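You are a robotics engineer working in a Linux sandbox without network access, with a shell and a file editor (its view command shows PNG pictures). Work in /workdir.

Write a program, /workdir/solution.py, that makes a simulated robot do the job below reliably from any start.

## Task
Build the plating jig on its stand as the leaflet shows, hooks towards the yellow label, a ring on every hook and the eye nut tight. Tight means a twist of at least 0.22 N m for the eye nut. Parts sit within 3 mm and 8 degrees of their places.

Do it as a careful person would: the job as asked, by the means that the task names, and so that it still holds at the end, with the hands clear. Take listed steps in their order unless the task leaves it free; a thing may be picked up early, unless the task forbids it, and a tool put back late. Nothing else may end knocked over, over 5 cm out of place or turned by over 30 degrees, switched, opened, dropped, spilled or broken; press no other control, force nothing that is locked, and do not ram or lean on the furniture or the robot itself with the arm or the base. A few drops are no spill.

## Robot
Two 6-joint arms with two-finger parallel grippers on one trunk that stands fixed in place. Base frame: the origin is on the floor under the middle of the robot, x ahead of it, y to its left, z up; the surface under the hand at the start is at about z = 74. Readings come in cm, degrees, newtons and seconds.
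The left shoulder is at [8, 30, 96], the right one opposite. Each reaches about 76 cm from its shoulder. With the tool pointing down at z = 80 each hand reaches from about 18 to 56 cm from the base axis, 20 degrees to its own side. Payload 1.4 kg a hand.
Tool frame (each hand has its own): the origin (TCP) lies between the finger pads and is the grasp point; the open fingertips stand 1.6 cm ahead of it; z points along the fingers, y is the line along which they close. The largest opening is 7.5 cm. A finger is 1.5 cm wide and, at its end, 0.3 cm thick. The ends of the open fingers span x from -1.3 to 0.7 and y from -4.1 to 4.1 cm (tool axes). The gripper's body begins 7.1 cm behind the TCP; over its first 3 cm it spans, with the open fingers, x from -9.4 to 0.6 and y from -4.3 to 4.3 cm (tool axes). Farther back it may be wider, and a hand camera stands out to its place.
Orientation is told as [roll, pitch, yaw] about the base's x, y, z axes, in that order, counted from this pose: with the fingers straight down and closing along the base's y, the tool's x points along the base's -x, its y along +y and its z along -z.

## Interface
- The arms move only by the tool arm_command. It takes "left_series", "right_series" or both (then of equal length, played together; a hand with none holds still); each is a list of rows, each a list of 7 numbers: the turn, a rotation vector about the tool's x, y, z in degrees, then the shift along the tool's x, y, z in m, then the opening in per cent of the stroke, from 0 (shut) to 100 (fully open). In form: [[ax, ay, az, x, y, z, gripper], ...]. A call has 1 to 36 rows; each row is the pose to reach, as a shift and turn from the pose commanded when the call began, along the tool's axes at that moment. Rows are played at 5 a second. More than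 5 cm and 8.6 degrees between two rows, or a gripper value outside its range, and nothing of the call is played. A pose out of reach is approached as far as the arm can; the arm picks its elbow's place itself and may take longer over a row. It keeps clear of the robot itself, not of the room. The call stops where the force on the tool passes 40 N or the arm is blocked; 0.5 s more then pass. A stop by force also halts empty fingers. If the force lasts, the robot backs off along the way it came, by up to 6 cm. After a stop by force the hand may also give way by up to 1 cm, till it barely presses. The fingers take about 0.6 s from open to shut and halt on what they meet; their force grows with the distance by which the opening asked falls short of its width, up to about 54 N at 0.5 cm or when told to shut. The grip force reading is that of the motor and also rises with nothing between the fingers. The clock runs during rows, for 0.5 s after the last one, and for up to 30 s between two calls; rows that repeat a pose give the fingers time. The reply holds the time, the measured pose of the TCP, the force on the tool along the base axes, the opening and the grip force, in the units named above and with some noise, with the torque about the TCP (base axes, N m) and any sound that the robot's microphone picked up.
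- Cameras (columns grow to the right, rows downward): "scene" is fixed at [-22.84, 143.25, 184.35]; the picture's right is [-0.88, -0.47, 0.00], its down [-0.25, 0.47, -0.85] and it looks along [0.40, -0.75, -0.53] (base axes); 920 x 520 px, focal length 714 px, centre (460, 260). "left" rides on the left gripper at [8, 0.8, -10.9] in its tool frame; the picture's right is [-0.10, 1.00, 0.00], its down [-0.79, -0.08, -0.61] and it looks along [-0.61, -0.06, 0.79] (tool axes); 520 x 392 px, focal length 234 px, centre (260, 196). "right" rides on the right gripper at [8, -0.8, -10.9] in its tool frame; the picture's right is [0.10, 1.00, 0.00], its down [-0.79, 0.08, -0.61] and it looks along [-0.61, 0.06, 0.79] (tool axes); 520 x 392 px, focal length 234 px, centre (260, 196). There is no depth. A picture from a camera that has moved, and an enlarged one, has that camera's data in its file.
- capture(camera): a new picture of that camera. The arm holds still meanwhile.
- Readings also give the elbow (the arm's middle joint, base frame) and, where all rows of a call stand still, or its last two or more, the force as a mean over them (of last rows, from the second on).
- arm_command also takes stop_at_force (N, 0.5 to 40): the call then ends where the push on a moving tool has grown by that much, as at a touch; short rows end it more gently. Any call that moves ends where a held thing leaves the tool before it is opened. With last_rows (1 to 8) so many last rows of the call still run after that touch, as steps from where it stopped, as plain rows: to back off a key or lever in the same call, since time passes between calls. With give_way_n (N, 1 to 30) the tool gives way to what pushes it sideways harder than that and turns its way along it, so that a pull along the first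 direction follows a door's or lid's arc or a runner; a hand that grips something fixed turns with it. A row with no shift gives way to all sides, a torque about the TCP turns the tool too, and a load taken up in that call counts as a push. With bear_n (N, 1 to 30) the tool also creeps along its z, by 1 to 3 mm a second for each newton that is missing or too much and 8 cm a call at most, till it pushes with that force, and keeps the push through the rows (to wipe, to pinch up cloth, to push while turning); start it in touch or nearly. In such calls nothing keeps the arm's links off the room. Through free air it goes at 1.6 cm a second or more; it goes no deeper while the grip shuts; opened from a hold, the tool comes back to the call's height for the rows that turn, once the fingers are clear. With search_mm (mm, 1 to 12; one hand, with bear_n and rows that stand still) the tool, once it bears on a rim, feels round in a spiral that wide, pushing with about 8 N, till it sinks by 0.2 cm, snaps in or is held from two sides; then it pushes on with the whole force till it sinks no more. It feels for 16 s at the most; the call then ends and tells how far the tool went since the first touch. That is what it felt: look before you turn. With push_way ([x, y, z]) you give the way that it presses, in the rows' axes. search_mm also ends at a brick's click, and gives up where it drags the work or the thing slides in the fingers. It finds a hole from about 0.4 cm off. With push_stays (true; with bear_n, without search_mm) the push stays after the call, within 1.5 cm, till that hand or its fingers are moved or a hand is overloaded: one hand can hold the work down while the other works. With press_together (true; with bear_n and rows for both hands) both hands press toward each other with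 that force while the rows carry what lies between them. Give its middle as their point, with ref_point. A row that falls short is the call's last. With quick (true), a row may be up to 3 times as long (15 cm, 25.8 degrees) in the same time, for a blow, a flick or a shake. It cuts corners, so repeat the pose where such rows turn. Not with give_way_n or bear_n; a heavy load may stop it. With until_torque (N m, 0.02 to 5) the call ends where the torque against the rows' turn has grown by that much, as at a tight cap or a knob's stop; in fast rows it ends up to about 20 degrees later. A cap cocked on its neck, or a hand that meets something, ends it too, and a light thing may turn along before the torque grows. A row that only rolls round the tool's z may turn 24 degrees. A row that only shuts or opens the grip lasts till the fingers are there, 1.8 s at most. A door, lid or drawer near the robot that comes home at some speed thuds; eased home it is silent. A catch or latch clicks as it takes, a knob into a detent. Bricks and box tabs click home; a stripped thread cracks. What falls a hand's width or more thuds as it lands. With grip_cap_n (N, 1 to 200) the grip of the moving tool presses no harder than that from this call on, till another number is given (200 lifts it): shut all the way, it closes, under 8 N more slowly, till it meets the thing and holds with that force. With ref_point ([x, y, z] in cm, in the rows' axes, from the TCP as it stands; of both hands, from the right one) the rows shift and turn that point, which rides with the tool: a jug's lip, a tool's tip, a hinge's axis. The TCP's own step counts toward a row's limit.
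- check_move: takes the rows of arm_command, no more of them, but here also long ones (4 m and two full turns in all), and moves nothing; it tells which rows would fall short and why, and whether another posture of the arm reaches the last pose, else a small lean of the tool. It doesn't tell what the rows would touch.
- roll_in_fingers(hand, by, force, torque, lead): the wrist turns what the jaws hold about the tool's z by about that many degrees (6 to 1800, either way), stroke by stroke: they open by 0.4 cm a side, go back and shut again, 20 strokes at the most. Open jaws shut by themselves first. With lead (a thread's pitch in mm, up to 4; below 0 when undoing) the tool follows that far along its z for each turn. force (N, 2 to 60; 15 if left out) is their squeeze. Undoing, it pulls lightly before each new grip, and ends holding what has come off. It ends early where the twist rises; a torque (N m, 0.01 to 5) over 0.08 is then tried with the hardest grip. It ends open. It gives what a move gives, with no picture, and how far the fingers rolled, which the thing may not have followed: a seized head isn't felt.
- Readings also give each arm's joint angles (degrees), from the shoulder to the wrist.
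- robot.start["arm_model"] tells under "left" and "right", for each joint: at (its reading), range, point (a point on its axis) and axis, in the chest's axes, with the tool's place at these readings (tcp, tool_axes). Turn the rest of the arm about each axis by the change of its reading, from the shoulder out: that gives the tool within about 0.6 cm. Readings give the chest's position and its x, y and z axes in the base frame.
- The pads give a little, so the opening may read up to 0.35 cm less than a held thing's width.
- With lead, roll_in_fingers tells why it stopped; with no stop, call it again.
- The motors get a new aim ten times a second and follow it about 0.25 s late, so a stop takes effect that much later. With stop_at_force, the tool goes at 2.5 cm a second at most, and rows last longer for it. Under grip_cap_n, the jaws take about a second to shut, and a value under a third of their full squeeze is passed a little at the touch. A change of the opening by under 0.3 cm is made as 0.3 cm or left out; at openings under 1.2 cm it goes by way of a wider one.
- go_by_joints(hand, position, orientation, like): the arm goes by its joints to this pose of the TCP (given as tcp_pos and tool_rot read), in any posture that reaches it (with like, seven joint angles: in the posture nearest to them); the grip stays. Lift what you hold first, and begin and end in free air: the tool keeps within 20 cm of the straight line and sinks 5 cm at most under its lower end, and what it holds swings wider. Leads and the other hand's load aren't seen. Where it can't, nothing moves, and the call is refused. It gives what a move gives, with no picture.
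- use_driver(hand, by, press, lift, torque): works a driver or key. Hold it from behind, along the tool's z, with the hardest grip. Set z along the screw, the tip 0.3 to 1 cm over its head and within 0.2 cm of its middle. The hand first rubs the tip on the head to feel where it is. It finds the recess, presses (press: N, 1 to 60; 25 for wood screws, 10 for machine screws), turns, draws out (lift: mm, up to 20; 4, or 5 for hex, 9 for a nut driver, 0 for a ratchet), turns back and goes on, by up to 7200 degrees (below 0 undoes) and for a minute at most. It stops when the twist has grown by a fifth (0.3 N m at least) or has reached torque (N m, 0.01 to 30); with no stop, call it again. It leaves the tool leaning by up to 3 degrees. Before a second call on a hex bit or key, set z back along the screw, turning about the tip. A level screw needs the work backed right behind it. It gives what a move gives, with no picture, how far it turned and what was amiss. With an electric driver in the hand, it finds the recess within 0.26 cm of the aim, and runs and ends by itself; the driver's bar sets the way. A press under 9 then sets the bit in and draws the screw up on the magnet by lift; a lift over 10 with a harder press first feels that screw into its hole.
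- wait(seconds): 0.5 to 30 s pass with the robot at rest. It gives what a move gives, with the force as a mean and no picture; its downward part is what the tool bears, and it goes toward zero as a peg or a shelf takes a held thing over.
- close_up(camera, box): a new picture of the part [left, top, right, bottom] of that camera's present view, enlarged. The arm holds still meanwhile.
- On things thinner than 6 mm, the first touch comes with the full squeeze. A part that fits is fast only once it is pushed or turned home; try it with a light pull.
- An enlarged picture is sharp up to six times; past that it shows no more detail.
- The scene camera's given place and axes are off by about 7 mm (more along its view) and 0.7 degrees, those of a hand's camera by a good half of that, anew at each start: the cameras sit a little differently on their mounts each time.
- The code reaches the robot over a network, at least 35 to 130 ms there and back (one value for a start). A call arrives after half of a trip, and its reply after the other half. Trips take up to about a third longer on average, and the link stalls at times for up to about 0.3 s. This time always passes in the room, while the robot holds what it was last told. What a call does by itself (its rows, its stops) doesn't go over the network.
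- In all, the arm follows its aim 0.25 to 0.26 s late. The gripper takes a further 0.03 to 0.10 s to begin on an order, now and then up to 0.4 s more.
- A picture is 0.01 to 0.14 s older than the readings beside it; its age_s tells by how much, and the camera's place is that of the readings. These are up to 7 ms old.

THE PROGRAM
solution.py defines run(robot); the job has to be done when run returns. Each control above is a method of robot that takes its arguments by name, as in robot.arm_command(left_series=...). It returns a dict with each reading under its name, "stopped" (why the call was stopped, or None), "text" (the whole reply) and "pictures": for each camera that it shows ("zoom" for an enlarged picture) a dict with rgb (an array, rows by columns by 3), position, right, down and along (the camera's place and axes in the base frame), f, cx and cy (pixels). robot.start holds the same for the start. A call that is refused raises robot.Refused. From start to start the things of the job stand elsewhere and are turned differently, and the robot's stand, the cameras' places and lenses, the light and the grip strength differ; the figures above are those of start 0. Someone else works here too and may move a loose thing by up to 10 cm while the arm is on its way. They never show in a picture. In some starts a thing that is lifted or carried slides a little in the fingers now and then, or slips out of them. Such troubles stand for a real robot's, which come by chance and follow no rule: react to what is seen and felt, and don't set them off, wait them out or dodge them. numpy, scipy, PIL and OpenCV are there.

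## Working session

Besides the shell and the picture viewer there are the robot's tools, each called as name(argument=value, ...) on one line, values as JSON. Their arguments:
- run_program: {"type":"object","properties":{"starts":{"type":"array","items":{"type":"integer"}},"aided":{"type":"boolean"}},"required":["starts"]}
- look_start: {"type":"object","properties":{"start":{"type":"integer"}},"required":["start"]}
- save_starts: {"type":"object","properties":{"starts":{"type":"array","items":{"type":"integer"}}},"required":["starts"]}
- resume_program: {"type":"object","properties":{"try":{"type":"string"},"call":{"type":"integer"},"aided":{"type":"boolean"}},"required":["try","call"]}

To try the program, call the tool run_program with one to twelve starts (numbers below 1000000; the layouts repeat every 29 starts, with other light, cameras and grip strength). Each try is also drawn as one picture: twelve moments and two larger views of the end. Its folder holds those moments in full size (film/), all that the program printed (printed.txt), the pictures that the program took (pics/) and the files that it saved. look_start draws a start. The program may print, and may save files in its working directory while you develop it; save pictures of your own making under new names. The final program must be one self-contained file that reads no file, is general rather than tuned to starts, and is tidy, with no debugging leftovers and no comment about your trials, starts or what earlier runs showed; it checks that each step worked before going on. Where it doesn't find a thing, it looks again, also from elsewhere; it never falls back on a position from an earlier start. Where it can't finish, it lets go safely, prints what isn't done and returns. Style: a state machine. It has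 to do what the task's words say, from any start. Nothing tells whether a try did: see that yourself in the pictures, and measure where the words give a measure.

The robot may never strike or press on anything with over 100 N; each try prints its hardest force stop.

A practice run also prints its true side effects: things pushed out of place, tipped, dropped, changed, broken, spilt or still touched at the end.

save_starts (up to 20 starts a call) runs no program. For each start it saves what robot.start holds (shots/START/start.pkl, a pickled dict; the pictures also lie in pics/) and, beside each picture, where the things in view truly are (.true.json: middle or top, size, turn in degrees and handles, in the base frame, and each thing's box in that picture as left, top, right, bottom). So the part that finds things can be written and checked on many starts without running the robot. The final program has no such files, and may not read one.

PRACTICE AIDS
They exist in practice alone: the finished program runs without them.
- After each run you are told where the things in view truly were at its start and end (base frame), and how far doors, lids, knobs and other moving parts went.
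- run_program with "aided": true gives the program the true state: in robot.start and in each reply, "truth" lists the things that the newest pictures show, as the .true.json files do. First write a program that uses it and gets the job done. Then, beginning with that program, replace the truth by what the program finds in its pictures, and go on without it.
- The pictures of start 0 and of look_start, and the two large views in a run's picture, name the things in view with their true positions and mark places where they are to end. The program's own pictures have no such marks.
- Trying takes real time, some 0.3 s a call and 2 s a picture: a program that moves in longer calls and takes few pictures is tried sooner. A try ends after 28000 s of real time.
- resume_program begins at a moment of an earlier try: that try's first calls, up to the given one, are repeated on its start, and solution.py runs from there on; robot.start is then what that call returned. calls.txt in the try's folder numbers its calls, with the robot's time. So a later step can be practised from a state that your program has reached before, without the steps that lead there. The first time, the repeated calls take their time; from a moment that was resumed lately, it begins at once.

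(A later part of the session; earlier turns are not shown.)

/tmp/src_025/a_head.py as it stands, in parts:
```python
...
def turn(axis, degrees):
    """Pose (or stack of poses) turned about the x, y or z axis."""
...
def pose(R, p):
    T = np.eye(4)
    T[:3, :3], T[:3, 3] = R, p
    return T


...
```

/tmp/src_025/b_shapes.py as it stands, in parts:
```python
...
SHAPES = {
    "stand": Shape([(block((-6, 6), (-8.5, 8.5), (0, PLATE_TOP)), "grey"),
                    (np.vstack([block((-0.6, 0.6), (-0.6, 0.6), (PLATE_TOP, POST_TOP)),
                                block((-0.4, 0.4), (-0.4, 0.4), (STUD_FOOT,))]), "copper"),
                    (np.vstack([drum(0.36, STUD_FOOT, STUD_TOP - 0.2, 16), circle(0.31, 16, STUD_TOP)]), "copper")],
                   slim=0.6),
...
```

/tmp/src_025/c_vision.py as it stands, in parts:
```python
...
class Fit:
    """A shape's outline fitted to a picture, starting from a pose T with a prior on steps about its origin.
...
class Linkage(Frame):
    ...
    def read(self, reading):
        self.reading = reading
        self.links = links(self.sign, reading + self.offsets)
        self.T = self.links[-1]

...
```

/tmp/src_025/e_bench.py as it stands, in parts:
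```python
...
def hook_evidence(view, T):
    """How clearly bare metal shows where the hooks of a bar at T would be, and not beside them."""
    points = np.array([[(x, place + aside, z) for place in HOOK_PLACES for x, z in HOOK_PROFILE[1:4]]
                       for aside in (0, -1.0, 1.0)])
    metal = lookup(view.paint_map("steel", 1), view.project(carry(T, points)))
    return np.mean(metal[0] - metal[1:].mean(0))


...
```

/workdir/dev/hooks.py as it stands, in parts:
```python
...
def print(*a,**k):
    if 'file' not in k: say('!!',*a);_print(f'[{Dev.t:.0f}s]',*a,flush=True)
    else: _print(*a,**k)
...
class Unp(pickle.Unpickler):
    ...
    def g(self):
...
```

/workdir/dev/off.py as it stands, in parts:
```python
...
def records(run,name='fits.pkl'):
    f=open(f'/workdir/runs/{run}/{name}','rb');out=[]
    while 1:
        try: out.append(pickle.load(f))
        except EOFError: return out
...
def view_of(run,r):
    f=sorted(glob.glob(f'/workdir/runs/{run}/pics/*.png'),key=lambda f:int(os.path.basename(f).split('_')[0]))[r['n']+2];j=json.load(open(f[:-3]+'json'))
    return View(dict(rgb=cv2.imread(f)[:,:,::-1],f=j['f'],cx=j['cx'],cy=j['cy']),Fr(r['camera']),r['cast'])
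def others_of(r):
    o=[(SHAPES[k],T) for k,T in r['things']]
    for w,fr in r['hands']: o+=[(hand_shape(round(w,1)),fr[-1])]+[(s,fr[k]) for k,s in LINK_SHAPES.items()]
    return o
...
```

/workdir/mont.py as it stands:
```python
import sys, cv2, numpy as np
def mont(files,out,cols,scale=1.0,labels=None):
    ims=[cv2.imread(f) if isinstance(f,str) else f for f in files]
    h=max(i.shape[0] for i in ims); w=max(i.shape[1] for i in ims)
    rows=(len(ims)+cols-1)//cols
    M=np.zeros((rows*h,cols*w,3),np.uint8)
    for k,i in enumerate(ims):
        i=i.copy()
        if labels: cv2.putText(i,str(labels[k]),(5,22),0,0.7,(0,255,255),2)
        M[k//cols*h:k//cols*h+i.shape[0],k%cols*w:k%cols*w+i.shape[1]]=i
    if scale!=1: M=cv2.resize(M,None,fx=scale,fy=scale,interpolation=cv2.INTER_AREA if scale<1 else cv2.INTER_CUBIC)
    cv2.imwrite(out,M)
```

```bash
cd /workdir; sed -n 430,510p runs/027_start160/log.txt; sed -n 1030,1065p runs/027_start160/log.txt; ls runs/027_start160/pics | sed -n 1,400p | grep -E '^(27[0-9]|28[0-9])'; grep -l fits.pkl /tmp/*.py | head -3
```

```text
[469s c266] == release cpu 56
[470s c267]   grip (4.1, 3) 4.1 0.0
[473s c268]   mv l 9 at [44.68 24.22 90.4 ] miss [-0.03  0.08 -0.18] 0.2 F [3.7, -0.3, -0.6] w 4.1 0.1
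[473s c268] == check cpu 56
[473s c269]   p116 l f523 stand ok q0.87 n30 s1 [ 0.15 -0.05 -0.04  0.05 -0.03 -0.12]
[473s c269]   p116 l f523 tube ok q1.00 n116 s2 [-0.08  0.02  0.26 -0.01  0.25 -0.61]
[473s c269] == choose cpu 56
[473s c269]   plan left bar [24.06 45.87 74.  ] z [ 0.01  0.26 -0.97] cost 0.00 w 2.8 to [48.66 50.25 74.  ]
[473s c269] == reach cpu 60
[482s c270]   mv l 17 at [24.04 44.63 79.78] miss [-0.02 -0.23 -0.09] 0.6 F [0.5, -0.1, 1.3] w 4.79 0.0
[482s c271]   p117 l f364 bar ok q0.75 n237 s4 [-0.9   0.89 -0.04 -0.2   0.11  0.29]
[482s c271] !! reach: the bar is not as it was seen
[482s c271] == recover cpu 61
[482s c271] == choose cpu 61
[482s c271]   plan left bar [23.22 46.74 74.  ] z [ 0.57 -0.02 -0.82] cost 1.00 w 0.56 to [11.88 42.8  74.  ]
[482s c271] == reach cpu 61
[488s c272]   mv l 23 at [18.29 58.85 78.86] miss [ 0.01 -0.11 -0.12] 0.2 F [-0.1, 0.1, 1.6] w 2.59 0.1
[488s c273]   p118 l f420 bar ok q0.56 n300 s0 [-0.18  0.   -0.04  0.05  0.18  0.08]
[488s c273] == grasp cpu 61
[490s c274]   mv l 5 at [19.52 58.81 76.89] miss [-0.07 -0.03 -0.04] 0.2 F [-0.8, 0.4, 2.0] w 2.59 0.0
[490s c275]   p119 l f414 bar ok q0.55 n296 s1 [ 0.02  0.06 -0.04  0.32  0.1   0.05]
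[493s c276]   mv l 6 at [20.33 58.7  75.78] miss [-0.16 -0.15  0.07] 0.5 F [-1.5, -0.2, 3.5] w 2.59 0.0
[495s c277]   mv l 9 at [20.35 58.75 75.74] miss [-0.15 -0.1   0.03] 0.3 F [-1.8, -0.6, 5.2] w 2.59 0.0
[497s c278]   grip (0, 4) 0.0 43.0
[497s c278] !! grasp: the bar is not between the fingers
[497s c278] == recover cpu 62
[498s c279]   grip (2.56, 3) 2.56 0.1
[501s c280]   mv l 8 at [18.23 59.06 78.9 ] miss [-0.09  0.22 -0.01] 0.4 F [1.2, -0.5, -2.1] w 2.59 0.1
[501s c280] == choose cpu 62
[501s c280]   plan left bar [23.12 46.75 74.  ] z [ 0.57 -0.02 -0.82] cost 1.00 w 0.56 to [11.8  42.77 74.  ]
[501s c280] == reach cpu 62
[502s c281]   mv l 1 at [18.24 58.96 79.01] miss [0.02 0.05 0.02] 0.4 F [1.3, 2.9, -2.4] w 2.59 0.0
[502s c282]   p120 l f422 bar ok q0.57 n304 s0 [-0.03  0.03  0.04  0.03 -0.01  0.15]
[502s c282] == grasp cpu 62
[504s c283]   mv l 5 at [19.62 58.87 76.86] miss [-0.01  0.   -0.09] 0.3 F [-0.2, 0.6, 1.7] w 2.59 0.0
[504s c284]   p121 l f414 bar ok q0.56 n295 s1 [-0.01  0.02 -0.06  0.32  0.1   0.11]
[507s c285]   mv l 6 at [20.23 58.63 75.76] miss [-0.26 -0.21  0.18] 0.9 F [-2.5, 0.4, 7.3] w 2.59 0.0
[509s c286]   mv l 9 at [20.4  58.61 75.74] miss [-0.09 -0.22  0.15] 0.8 F [-2.8, -0.9, 5.5] w 2.59 0.0
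[512s c287]   mv l 9 at [20.45 58.76 75.7 ] miss [-0.05 -0.08  0.11] 0.5 F [-2.1, -0.3, 8.1] w 2.59 0.1
[514s c288]   grip (0, 4) 0.0 43.6
[514s c288] !! grasp: the bar is not between the fingers
[514s c288] == recover cpu 63
[515s c289]   grip (2.56, 3) 2.59 0.1
[518s c290]   mv l 11 at [18.27 59.07 78.95] miss [ 0.01  0.12 -0.08] 0.6 F [0.2, 0.8, -3.0] w 2.59 0.0
[518s c290] == choose cpu 63
[518s c290]   plan left bar [23.12 46.74 74.  ] z [ 0.76 -0.03 -0.64] cost 1.00 w 0.56 to [20.26 43.95 74.  ]
[518s c290] == reach cpu 63
[520s c291]   mv l 5 at [16.95 59.52 78.39] miss [-0.07  0.57  0.27] 0.5 F [1.1, -0.1, 1.9] w 2.59 0.0
[522s c293]   mv l 2 at [17.01 58.92 78.08] miss [-0.01 -0.04 -0.04] 0.3 F [-0.7, 1.9, -0.7] w 2.59 0.0
[522s c294]   p122 l f420 bar ok q0.55 n270 s2 [-0.02 -0.04  0.04 -0.21  0.35 -1.47]
[522s c294] == grasp cpu 63
[525s c295]   mv l 6 at [19.11 58.8  76.4 ] miss [ 0.04 -0.11 -0.12] 0.1 F [-0.7, 0.4, 1.8] w 2.59 0.1
[525s c296]   p123 l f413 bar NO q0.40 n245 s9 [-0.35  0.01 -0.05  0.85  0.17  3.47]
[527s c297]   mv l 6 at [19.91 58.56 75.56] miss [-0.3  -0.3   0.26] 1.1 F [-4.7, -2.3, 8.1] w 2.59 0.0
[530s c298]   mv l 9 at [19.93 58.63 75.56] miss [-0.29 -0.23  0.25] 1.3 F [-4.7, -1.5, 8.7] w 2.59 0.0
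[532s c299] STOPPED stopped in row 8 (left hand): the force on the tool passed its limit at 40 N (the readings are from after the stop); the commanded pose is now the measured one
[532s c299]   mv l 9 at [19.91 59.06 75.6 ] miss [-0.3  0.2  0.3] 0.5 F [0.5, -1.0, 0.9] w 2.59 0.1
[533s c300]   grip (0, 4) 0.0 42.8
[533s c300] !! grasp: the bar is not between the fingers
[533s c300] == recover cpu 64
[535s c301]   grip (2.56, 3) 2.59 0.1
[538s c303]   mv l 10 at [17.31 59.04 77.99] miss [ 0.29  0.1  -0.1 ] 0.5 F [0.8, -0.5, -1.9] w 2.59 0.1
[538s c303] == choose cpu 64
[538s c303]   plan left bar [23.13 46.72 74.  ] z [ 0.76 -0.03 -0.64] cost 1.00 w 0.56 to [20.27 43.93 74.  ]
[538s c303] == reach cpu 64
[540s c304]   mv l 2 at [17.32 59.32 78.24] miss [0.16 0.33 0.12] 0.8 F [1.2, -0.1, -2.0] w 2.59 0.1
[540s c305]   p124 l f429 bar ok q0.53 n273 s3 [-0.01  0.01  0.05 -0.42  0.41 -0.96]
[540s c305] == grasp cpu 64
[542s c306]   mv l 6 at [19.09 58.69 76.37] miss [ 0.09 -0.21 -0.15] 0.3 F [-1.4, 0.3, 1.8] w 2.59 0.0
[542s c307]   p125 l f409 bar NO q0.52 n241 s17 [-0.05 -0.02 -0.11  1.27  3.91  5.72]
[545s c308]   mv l 7 at [19.8  58.36 75.61] miss [-0.35 -0.5   0.31] 1.9 F [-6.2, -2.6, 9.7] w 2.59 0.2
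[548s c309]   mv l 9 at [19.93 58.65 75.57] miss [-0.22 -0.21  0.27] 1.1 F [-7.6, -1.3, 10.7] w 2.59 0.0
[550s c310]   mv l 9 at [20.06 58.64 75.56] miss [-0.09 -0.22  0.26] 0.8 F [-8.2, -1.5, 11.6] w 2.59 0.0
[552s c311]   grip (0, 4) 0.0 43.0
[552s c311] !! grasp: the bar is not between the fingers
[552s c311] == recover cpu 64
[553s c312]   grip (2.56, 3) 2.59 0.0
[556s c313]   mv l 12 at [17.52 59.47 77.99] miss [ 0.19  0.15 -0.28] 0.8 F [1.0, 0.4, -2.7] w 2.59 0.1
[556s c313] == choose cpu 64
[556s c313]   plan left bar [23.15 46.75 74.  ] z [ 0.01  0.26 -0.97] cost 0.50 w 1.04 to [21.74 43.   74.  ]
[556s c313] == reach cpu 65
[1184s c629]   p238 l f674 stand ok q0.89 n175 s2 [-0.12  0.03  0.02  0.22  0.38  0.05]
[1184s c629]   p238 l f674 tube ok q0.93 n68 s4 [ 0.06  0.02  0.35  0.61 -0.4   0.15]
[1184s c629] == choose cpu 126
[1184s c629]   plan left bar [21.78 42.99 74.  ] z [ 0.57 -0.02 -0.82] cost 1.00 w 0.56 to [15.   41.25 74.  ]
[1184s c629] == reach cpu 126
[1191s c630]   mv l 29 at [16.99 55.05 78.84] miss [ 0.03 -0.17 -0.14] 0.4 F [0.4, -0.6, 2.3] w 2.52 0.1
[1191s c631]   p239 l f416 bar ok q0.56 n301 s1 [-0.12  0.04 -0.04  0.21  0.01 -0.08]
[1191s c631] == grasp cpu 126
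[1193s c632]   mv l 6 at [18.3  55.06 76.83] miss [-0.08 -0.13 -0.09] 0.4 F [-1.3, -0.2, 1.8] w 2.52 0.1
[1193s c633]   p240 l f412 bar ok q0.51 n295 s1 [-0.06  0.08 -0.02  0.26  0.04  0.09]
[1196s c634]   mv l 6 at [19.06 54.93 75.82] miss [-0.2  -0.23  0.13] 0.9 F [-3.2, -0.2, 6.6] w 2.52 0.0
[1198s c635]   mv l 9 at [19.11 54.96 75.79] miss [-0.15 -0.18  0.08] 0.6 F [-2.3, -0.6, 5.8] w 2.52 0.2
[1201s c636]   mv l 9 at [19.12 54.98 75.79] miss [-0.15 -0.17  0.08] 0.4 F [-2.5, -0.9, 5.3] w 2.52 0.2
[1202s c637]   grip (0, 4) 0.0 41.5
[1202s c637] !! grasp: the bar is not between the fingers
[1202s c637] == recover cpu 127
[1204s c638]   grip (2.56, 3) 2.59 0.0
[1207s c639]   mv l 11 at [17.14 55.3  78.8 ] miss [ 0.1   0.23 -0.11] 0.7 F [0.5, 0.2, -1.3] w 2.59 0.1
[1207s c639] == choose cpu 127
[1207s c639]   plan left bar [21.68 43.01 73.99] z [ 0.57 -0.03 -0.82] cost 1.00 w 0.56 to [14.91 41.24 73.99]
[1207s c639] == reach cpu 127
[1208s c640]   mv l 1 at [16.95 55.08 78.75] miss [-0.02 -0.18 -0.24] 0.1 F [0.3, 1.3, -1.8] w 2.59 0.1
[1208s c641]   p241 l f416 bar ok q0.57 n294 s1 [ 0.04  0.13 -0.01  0.28  0.06  0.24]
[1208s c641] == grasp cpu 127
[1210s c642]   mv l 5 at [18.39 55.33 76.84] miss [-0.07  0.04 -0.1 ] 0.3 F [-2.7, 0.2, 2.6] w 2.59 0.0
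[1210s c643]   p242 l f416 bar ok q0.53 n298 s1 [-0.04 -0.03 -0.05  0.28  0.06  0.48]
[1213s c644]   mv l 6 at [19.09 55.1  75.79] miss [-0.21 -0.11  0.22] 0.5 F [-1.5, -0.1, 8.1] w 2.59 0.0
[1215s c645]   mv l 9 at [19.2  55.1  75.82] miss [-0.1  -0.1   0.24] 0.6 F [-2.3, -0.5, 7.0] w 2.59 0.1
[1218s c646]   mv l 9 at [19.18 54.99 75.77] miss [-0.12 -0.22  0.18] 0.7 F [-3.4, -1.7, 9.9] w 2.59 0.0
[1219s c647] STOPPED stopped in row 1 (left hand): the force on the tool passed its limit at 40 N (the readings are from after the stop); the commanded pose is now the measured one
[1219s c647]   grip (0, 4) 0.0 0.1
[1219s c647] !! grasp: the bar is not between the fingers
[1219s c647] == recover cpu 127
[1220s c648]   grip (2.56, 3) 2.59 0.0
[1224s c650]   mv l 9 at [17.04 55.22 78.52] miss [ 0.1   0.18 -0.21] 0.5 F [1.7, -1.8, -2.0] w 2.59 0.1
[1224s c650] == choose cpu 127
273_zoom.json
273_zoom.png
274_zoom.json
274_zoom.png
276_zoom.json
276_zoom.png
277_zoom.json
277_zoom.png
278_zoom.json
278_zoom.png
282_zoom.json
282_zoom.png
284_zoom.json
284_zoom.png
286_zoom.json
286_zoom.png
```

```bash
cd /workdir; grep -l 'fits.pkl' /tmp/*.py dev/*.py; grep -l "stream(" /tmp/*.py | head; cat /tmp/mv.py; ls runs/027_start160/pics/*.png | wc -l; ls runs/027_start160/o*.jpg | wc -l; sed -n 1,30p runs/027_start160/calls.txt | cut -c1-150
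```

```text
dev/hooks.py
dev/off.py
/tmp/ld.py
import sys;sys.path.insert(0,'/workdir')
from mont import mont
run=sys.argv[1];ks=[int(k) for k in sys.argv[2:]]
mont([f'/workdir/runs/{run}/o{k:03d}.jpg' for k in ks],'/workdir/v/a.png',4 if len(ks)>6 else 3,0.8 if len(ks)>6 else 1,ks)
266
260
1 2.6 s arm_command
2 5.5 s arm_command
3 7.7 s arm_command
4 10.5 s arm_command
5 13.9 s arm_command
6 14.0 s capture
7 14.5 s close_up
8 14.7 s close_up
9 15.1 s close_up
10 15.5 s close_up
11 15.8 s close_up
12 16.0 s close_up
13 18.6 s arm_command
14 18.7 s capture
15 18.9 s close_up
16 19.1 s close_up
17 19.4 s close_up
18 23.4 s arm_command
19 23.7 s capture
20 24.1 s close_up
21 26.7 s arm_command
22 26.8 s capture
23 30.1 s arm_command
24 30.2 s capture
25 33.4 s arm_command
26 38.5 s arm_command
27 38.6 s capture
28 38.9 s close_up
29 39.1 s close_up
30 39.3 s close_up
```

```bash
cd /workdir; cat dev/off.py
```

```text
import sys,glob,pickle,json,os,time
src=''.join(open(f).read() for f in sorted(glob.glob('/workdir/src/*.py')))
open('/tmp/off_src.py','w').write(src);exec(compile(src,'/tmp/off_src.py','exec'))
sys.path.insert(0,'/workdir');from mont import mont
np.set_printoptions(precision=2,suppress=True,linewidth=200)
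def records(run,name='fits.pkl'):
    f=open(f'/workdir/runs/{run}/{name}','rb');out=[]
    while 1:
        try: out.append(pickle.load(f))
        except EOFError: return out
class Fr:
    def __init__(s,T): s.T=T
    def world(s): return s.T
def view_of(run,r):
    f=sorted(glob.glob(f'/workdir/runs/{run}/pics/*.png'),key=lambda f:int(os.path.basename(f).split('_')[0]))[r['n']+2];j=json.load(open(f[:-3]+'json'))
    return View(dict(rgb=cv2.imread(f)[:,:,::-1],f=j['f'],cx=j['cx'],cy=j['cy']),Fr(r['camera']),r['cast'])
def others_of(r):
    o=[(SHAPES[k],T) for k,T in r['things']]
    for w,fr in r['hands']: o+=[(hand_shape(round(w,1)),fr[-1])]+[(s,fr[k]) for k,s in LINK_SHAPES.items()]
    return o
def draw(v,shape,T,others,col=(255,0,255),im=None,gap=6):
    im=np.ascontiguousarray(v.rgb[:,:,::-1].astype(np.uint8)) if im is None else im
    for p in v.project(outline(v,shape,T,others,gap)[0]): cv2.rectangle(im,(int(p[0]-.5),int(p[1]-.5)),(int(p[0]+.5),int(p[1]+.5)),col,-1)
    return im
def crop(v,im,shape,T,size=260):
    p=v.project(carry(T,shape.corners));c=(p.max(0)+p.min(0))/2;h=min(np.ptp(p,axis=0).max()/2+15,200)
    M=np.array([[-size/2/h,0,size/2+c[0]*size/2/h],[0,-size/2/h,size/2+c[1]*size/2/h]]);return cv2.warpAffine(im,M,(size,size),flags=cv2.INTER_LINEAR)
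```

```bash
cd /workdir; cat > /tmp/bd.py <<'E'
exec(open('/workdir/dev/off.py').read())
runs=sorted(os.path.basename(p) for p in glob.glob('/workdir/runs/027_*')+glob.glob('/workdir/runs/024_*'))
for run in runs:
    out=[]
    for r in records(run):
        if r['kind']=='bar' and not r['held'] and r['T'][2,3]<75.8:
            v=view_of(run,r);o=others_of(r);S=SHAPES['bar']
            f=Fit(v,S,r['T'],o,r['prior']);g=Fit(v,S,f.pose@turn('z',180),o,r['prior'])
            e=hook_evidence(v,f.pose)-hook_evidence(v,f.pose@turn('z',180))
            out.append(f"p{r['n']}:{f.quality:.2f}/{g.quality:.2f}/{e:+.2f}")
    print(run,' '.join(out),flush=True)
E
time timeout 500 python /tmp/bd.py
```

```text
024_start142 p42:0.90/0.75/+0.03 p43:0.93/0.67/+0.22 p46:0.93/0.83/+0.08 p52:0.97/0.90/+0.53 p53:0.95/0.81/+0.48 p110:0.76/0.68/+0.24 p111:0.72/0.66/-0.12 p114:0.82/0.67/+0.36 p115:0.96/0.87/+0.44 p116:0.88/0.80/+0.39 p175:0.93/0.84/+0.41 p176:0.94/0.80/+0.35 p179:0.91/0.85/+0.27 p180:0.95/0.89/+0.60 p181:0.90/0.86/+0.43
024_start143 p38:0.98/0.91/+0.49 p39:0.92/0.84/+0.53 p98:0.94/0.81/+0.52 p99:0.93/0.82/+0.39 p102:0.94/0.81/+0.52 p103:0.96/0.88/+0.51 p104:0.94/0.89/+0.54 p163:0.95/0.96/+0.36 p164:0.90/0.81/+0.22 p167:0.80/0.62/+0.35 p168:0.92/0.88/+0.53 p169:0.94/0.88/+0.37
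024_start144 p33:0.81/0.37/+0.54 p34:0.78/0.35/+0.48 p35:0.81/0.40/+0.52 p36:0.83/0.67/+0.52 p37:0.80/0.66/+0.30 p40:0.83/0.66/+0.47 p41:0.92/0.41/+0.35 p42:0.76/0.35/+0.38 p43:0.82/0.42/+0.29 p44:0.44/0.45/+0.06 p45:0.96/0.87/+0.47 p46:0.93/0.85/+0.55 p98:0.96/0.90/+0.48 p99:0.97/0.89/+0.60 p149:0.84/0.66/+0.35 p150:0.78/0.68/+0.23 p153:0.87/0.71/+0.37 p154:0.94/0.89/+0.48 p155:0.90/0.81/+0.42
024_start145 p30:0.78/0.30/+0.37 p31:0.80/0.34/+0.18 p32:0.72/0.25/+0.47 p33:0.71/0.70/+0.40 p34:0.77/0.95/+0.34 p37:0.87/0.75/+0.47 p38:0.85/0.78/+0.61 p39:0.95/0.87/+0.62 p98:0.90/0.76/+0.47 p99:0.89/0.76/+0.44 p102:0.89/0.77/+0.54 p103:0.95/0.87/+0.59 p104:0.93/0.88/+0.52 p173:0.64/0.50/+0.59 p174:0.68/0.58/+0.37 p177:0.87/0.65/+0.50 p178:0.93/0.85/+0.39 p179:0.95/0.88/+0.54
024_start146 p24:0.84/0.61/+0.34 p25:0.87/0.69/+0.22 p28:0.89/0.72/+0.38 p29:0.95/0.91/+0.61 p30:0.94/0.88/+0.66 p90:0.98/0.90/+0.61 p91:0.93/0.88/+0.67 p152:0.82/0.63/+0.34 p153:0.77/0.69/+0.17 p156:0.86/0.64/+0.37 p157:0.95/0.90/+0.55 p158:0.92/0.85/+0.44
024_start147 p26:0.97/0.92/+0.55 p27:0.99/0.93/+0.64 p86:0.90/0.77/+0.46 p87:0.88/0.75/+0.45 p90:0.85/0.76/+0.58 p91:0.95/0.87/+0.54 p92:0.94/0.86/+0.63 p153:0.97/0.82/-0.00 p154:0.90/0.75/+0.03 p157:0.93/0.87/+0.01 p158:0.84/0.69/+0.55 p159:0.94/0.93/+0.39 p162:0.92/0.79/+0.51 p163:0.96/0.90/+0.51 p164:0.93/0.88/+0.55
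024_start148 p36:0.91/0.87/+0.65 p37:0.88/0.81/+0.66 p38:0.95/0.84/+0.49 p38:1.00/1.00/+0.13 p39:0.87/0.93/+0.72 p40:0.89/0.82/+0.57 p41:0.87/0.80/+0.65 p104:0.83/0.72/+0.46 p105:0.74/0.66/+0.47 p108:0.84/0.72/+0.52 p109:0.94/0.87/+0.48 p110:0.77/0.76/+0.33 p179:0.81/0.64/+0.33 p180:0.63/0.63/+0.32 p183:0.78/0.71/+0.43 p184:0.96/0.81/+0.47 p185:0.94/0.90/+0.46
024_start149 p36:0.94/0.75/+0.57 p37:0.87/0.79/+0.53 p40:0.88/0.77/+0.49 p41:0.80/0.73/+0.42 p42:0.83/0.76/+0.41 p101:0.87/0.74/+0.46 p102:0.89/0.75/+0.46 p105:0.91/0.74/+0.56 p106:0.97/0.88/+0.59 p107:0.93/0.87/+0.63 p170:0.91/0.62/+0.51 p171:0.87/0.50/+0.28 p172:0.91/0.60/+0.44 p173:0.89/0.52/+0.30 p176:0.87/0.59/+0.42 p177:0.96/0.90/+0.54 p178:0.88/0.83/+0.57
024_start150 p31:0.63/0.29/+0.46 p32:0.66/0.30/+0.38 p33:0.84/0.38/+0.61 p39:0.95/0.96/+0.22 p40:0.88/0.81/+0.21 p43:0.91/0.87/+0.32 p44:0.94/0.88/+0.54 p45:0.95/0.87/+0.67 p108:0.79/0.69/+0.57 p109:0.87/0.68/+0.55 p112:0.84/0.73/+0.56 p113:0.96/0.92/+0.56 p114:0.88/0.84/+0.48 p178:0.96/0.83/-0.04 p179:0.94/0.90/+0.15 p180:0.94/0.84/-0.04 p181:0.81/0.73/+0.52 p182:0.80/0.70/+0.52 p185:0.83/0.73/+0.59 p186:0.95/0.91/+0.63 p187:0.89/0.87/+0.51
024_start151 p28:0.82/0.51/+0.74 p29:0.80/0.48/+0.63 p30:0.85/0.53/+0.59 p31:0.95/0.90/+0.60 p32:0.83/0.78/+0.58 p91:0.84/0.73/+0.44 p92:0.81/0.69/+0.40 p95:0.93/0.74/+0.58 p96:0.90/0.85/+0.53 p97:0.94/0.88/+0.45 p156:0.83/0.60/+0.52 p157:0.74/0.57/+0.28 p160:0.78/0.65/+0.55 p161:0.93/0.85/+0.51 p162:0.97/0.90/+0.38
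024_start152 p27:0.96/0.90/+0.56 p28:0.98/0.91/+0.56 p87:0.88/0.75/+0.44 p88:0.72/0.76/+0.40 p91:0.94/0.78/+0.44 p92:0.94/0.88/+0.51 p93:0.94/0.87/+0.45 p152:0.95/0.83/-0.03 p153:0.95/0.77/+0.08 p156:0.96/0.87/-0.04 p157:0.73/0.67/+0.52 p158:0.87/0.71/+0.44 p161:0.88/0.76/+0.43 p162:0.94/0.87/+0.47 p163:0.90/0.81/+0.30
024_start153 p26:0.85/0.67/+0.44 p27:0.69/0.61/-0.06 p30:0.70/0.63/+0.36 p31:0.92/0.80/+0.50 p32:0.92/0.81/+0.53 p35:0.88/0.77/+0.47 p36:0.96/0.86/+0.54 p37:0.91/0.78/+0.47 p99:0.77/0.67/+0.37 p100:0.60/0.66/+0.20 p103:0.61/0.67/+0.49 p104:0.90/0.82/+0.44 p105:0.90/0.81/+0.30 p164:0.84/0.73/+0.52 p165:0.74/0.61/+0.51 p168:0.85/0.76/+0.56 p169:0.93/0.86/+0.51 p170:0.84/0.78/+0.43
027_start154 p38:0.99/0.90/+0.52 p39:0.93/0.89/+0.57 p104:0.95/0.89/+0.59 p105:0.99/0.91/+0.57 p168:0.96/0.90/+0.54 p169:0.95/0.89/+0.41
027_start155 p50:0.87/0.76/+0.53 p51:0.83/0.72/+0.53 p54:0.90/0.75/+0.61 p55:0.90/0.84/+0.58 p56:0.89/0.84/+0.48 p125:0.89/0.76/+0.48 p126:0.89/0.79/+0.47 p129:0.91/0.79/+0.54 p130:0.97/0.89/+0.53 p131:0.97/0.87/+0.49 p232:0.93/0.90/+0.45 p233:0.95/0.83/+0.38 p236:0.94/0.90/+0.31 p237:0.93/0.87/+0.35 p238:0.87/0.81/+0.40
027_start156 p32:0.96/0.89/+0.50 p33:0.96/0.89/+0.50 p98:0.87/0.74/+0.53 p99:0.89/0.70/+0.56 p102:0.92/0.77/+0.59 p103:0.98/0.89/+0.50 p104:0.93/0.86/+0.49 p171:0.88/0.75/+0.36 p172:0.87/0.69/+0.17 p175:0.78/0.59/+0.53 p176:0.17/0.22/-0.20 p177:0.96/0.91/+0.48 p178:0.94/0.88/+0.50 p179:0.91/0.84/+0.42
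027_start157 p29:0.95/0.89/+0.62 p30:0.96/0.91/+0.54 p98:0.97/0.90/+0.61 p99:0.96/0.89/+0.65 p165:0.95/0.88/+0.55 p166:0.90/0.85/+0.64
027_start158 p24:0.99/0.91/+0.57 p25:0.90/0.84/+0.56 p90:0.88/0.80/+0.49 p91:0.94/0.81/+0.47 p94:0.92/0.81/+0.48 p95:0.94/0.89/+0.44 p96:0.89/0.84/+0.44 p183:0.88/0.58/+0.49 p184:0.84/0.52/+0.23 p187:0.86/0.47/+0.50 p188:0.91/0.85/+0.49 p189:0.90/0.86/+0.29
027_start159 p25:0.98/0.87/+0.47 p26:0.97/0.89/+0.54 p89:0.87/0.76/+0.44 p90:0.83/0.69/+0.41 p93:0.92/0.84/+0.37 p94:0.97/0.90/+0.48 p95:0.92/0.86/+0.50 p172:0.89/0.83/+0.39 p173:0.94/0.81/+0.44 p176:0.87/0.75/+0.31 p177:0.95/0.89/+0.63 p178:0.95/0.91/+0.52
027_start160 p38:0.93/0.82/+0.40 p39:0.93/0.91/+0.26 p42:0.94/0.83/+0.33 p43:0.97/0.91/+0.56 p44:0.92/0.86/+0.49 p117:0.75/0.83/-0.46 p118:0.57/0.86/-0.39 p119:0.54/0.84/-0.08 p120:0.57/0.87/-0.39 p121:0.55/0.83/-0.06 p122:0.55/0.87/+0.06 p123:0.38/0.75/+0.06 p124:0.48/0.79/+0.08 p125:0.37/0.74/+0.08 p126:0.95/0.95/-0.28 p127:0.69/0.83/-0.32 p128:0.95/0.95/-0.26 p129:0.83/0.70/+0.50 p130:0.90/0.77/+0.53 p133:0.86/0.75/+0.55 p134:0.90/0.86/+0.49 p135:0.96/0.90/+0.46 p171:0.00/0.00/-0.01 p239:0.57/0.88/-0.36 p240:0.52/0.83/-0.12 p241:0.56/0.87/-0.37 p242:0.54/0.85/-0.12 p243:0.58/0.86/-0.34 p244:0.54/0.84/-0.08 p245:0.56/0.87/-0.29 p246:0.54/0.83/-0.10 p247:0.55/0.90/+0.06 p248:0.50/0.86/+0.09 p249:0.54/0.85/-0.02 p250:0.49/0.87/+0.05 p251:0.58/0.87/-0.38 p252:0.53/0.83/-0.03
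027_start161 p33:0.94/0.88/+0.54 p34:0.81/0.84/+0.55 p98:0.87/0.75/+0.41 p99:0.94/0.82/+0.46 p100:0.75/0.71/+0.73 p101:0.90/0.72/+0.68 p102:0.94/0.78/+0.54 p103:0.93/0.88/+0.45 p106:0.92/0.82/+0.49 p107:0.94/0.89/+0.57 p108:0.92/0.81/+0.59 p174:0.82/0.63/+0.37 p175:0.88/0.67/+0.41 p178:0.88/0.68/+0.37 p179:0.95/0.84/+0.43 p180:0.94/0.90/+0.37
027_start162 p30:0.89/0.76/+0.44 p31:0.92/0.82/+0.40 p34:0.92/0.76/+0.40 p35:0.98/0.86/+0.57 p36:0.97/0.88/+0.68 p99:0.92/0.81/+0.58 p100:0.94/0.83/+0.53 p103:0.92/0.80/+0.47 p104:0.96/0.89/+0.52 p105:0.94/0.87/+0.63 p211:0.95/0.93/+0.45 p212:0.94/0.83/+0.40 p215:0.94/0.89/+0.38 p216:0.93/0.89/+0.63 p217:0.94/0.91/+0.44
027_start163 p30:0.92/0.79/+0.43 p31:0.94/0.80/+0.43 p34:0.95/0.83/+0.40 p35:0.92/0.84/+0.36 p36:0.93/0.86/+0.41 p109:0.88/0.75/+0.45 p110:0.92/0.73/+0.38 p113:0.90/0.74/+0.54 p114:0.84/0.81/+0.45 p115:0.93/0.88/+0.32 p193:0.00/0.00/+0.10 p208:0.95/0.83/-0.02 p209:0.95/0.75/+0.04 p212:0.95/0.84/+0.02 p213:0.86/0.67/+0.27 p214:0.84/0.66/+0.08 p217:0.90/0.67/+0.36 p218:0.95/0.90/+0.51 p219:0.92/0.87/+0.55
027_start164 p25:0.43/0.46/-0.07 p26:0.96/0.88/+0.57 p27:0.95/0.90/+0.56 p90:0.88/0.76/+0.35 p91:0.79/0.77/+0.34 p94:0.92/0.80/+0.38 p95:0.91/0.85/+0.52 p96:0.95/0.85/+0.56 p162:0.89/0.81/+0.40 p163:0.88/0.77/+0.38 p166:0.86/0.78/+0.49 p167:0.95/0.88/+0.49 p168:0.93/0.88/+0.34
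027_start165 p50:0.63/0.81/+0.46 p51:0.78/0.83/+0.54 p52:0.69/0.70/+0.34 p53:0.76/0.80/+0.19 p54:0.69/0.71/+0.31 p55:0.92/0.77/+0.50 p56:0.91/0.71/+0.49 p59:0.90/0.73/+0.46 p60:0.96/0.88/+0.54 p61:0.90/0.84/+0.57 p124:0.95/0.91/+0.55 p125:0.75/0.75/+0.49 p190:0.88/0.77/+0.42 p191:0.91/0.79/+0.51 p194:0.88/0.78/+0.45 p195:0.96/0.87/+0.55 p196:0.91/0.80/+0.54
real	1m5.603s
user	1m1.313s
sys	0m2.191s
```

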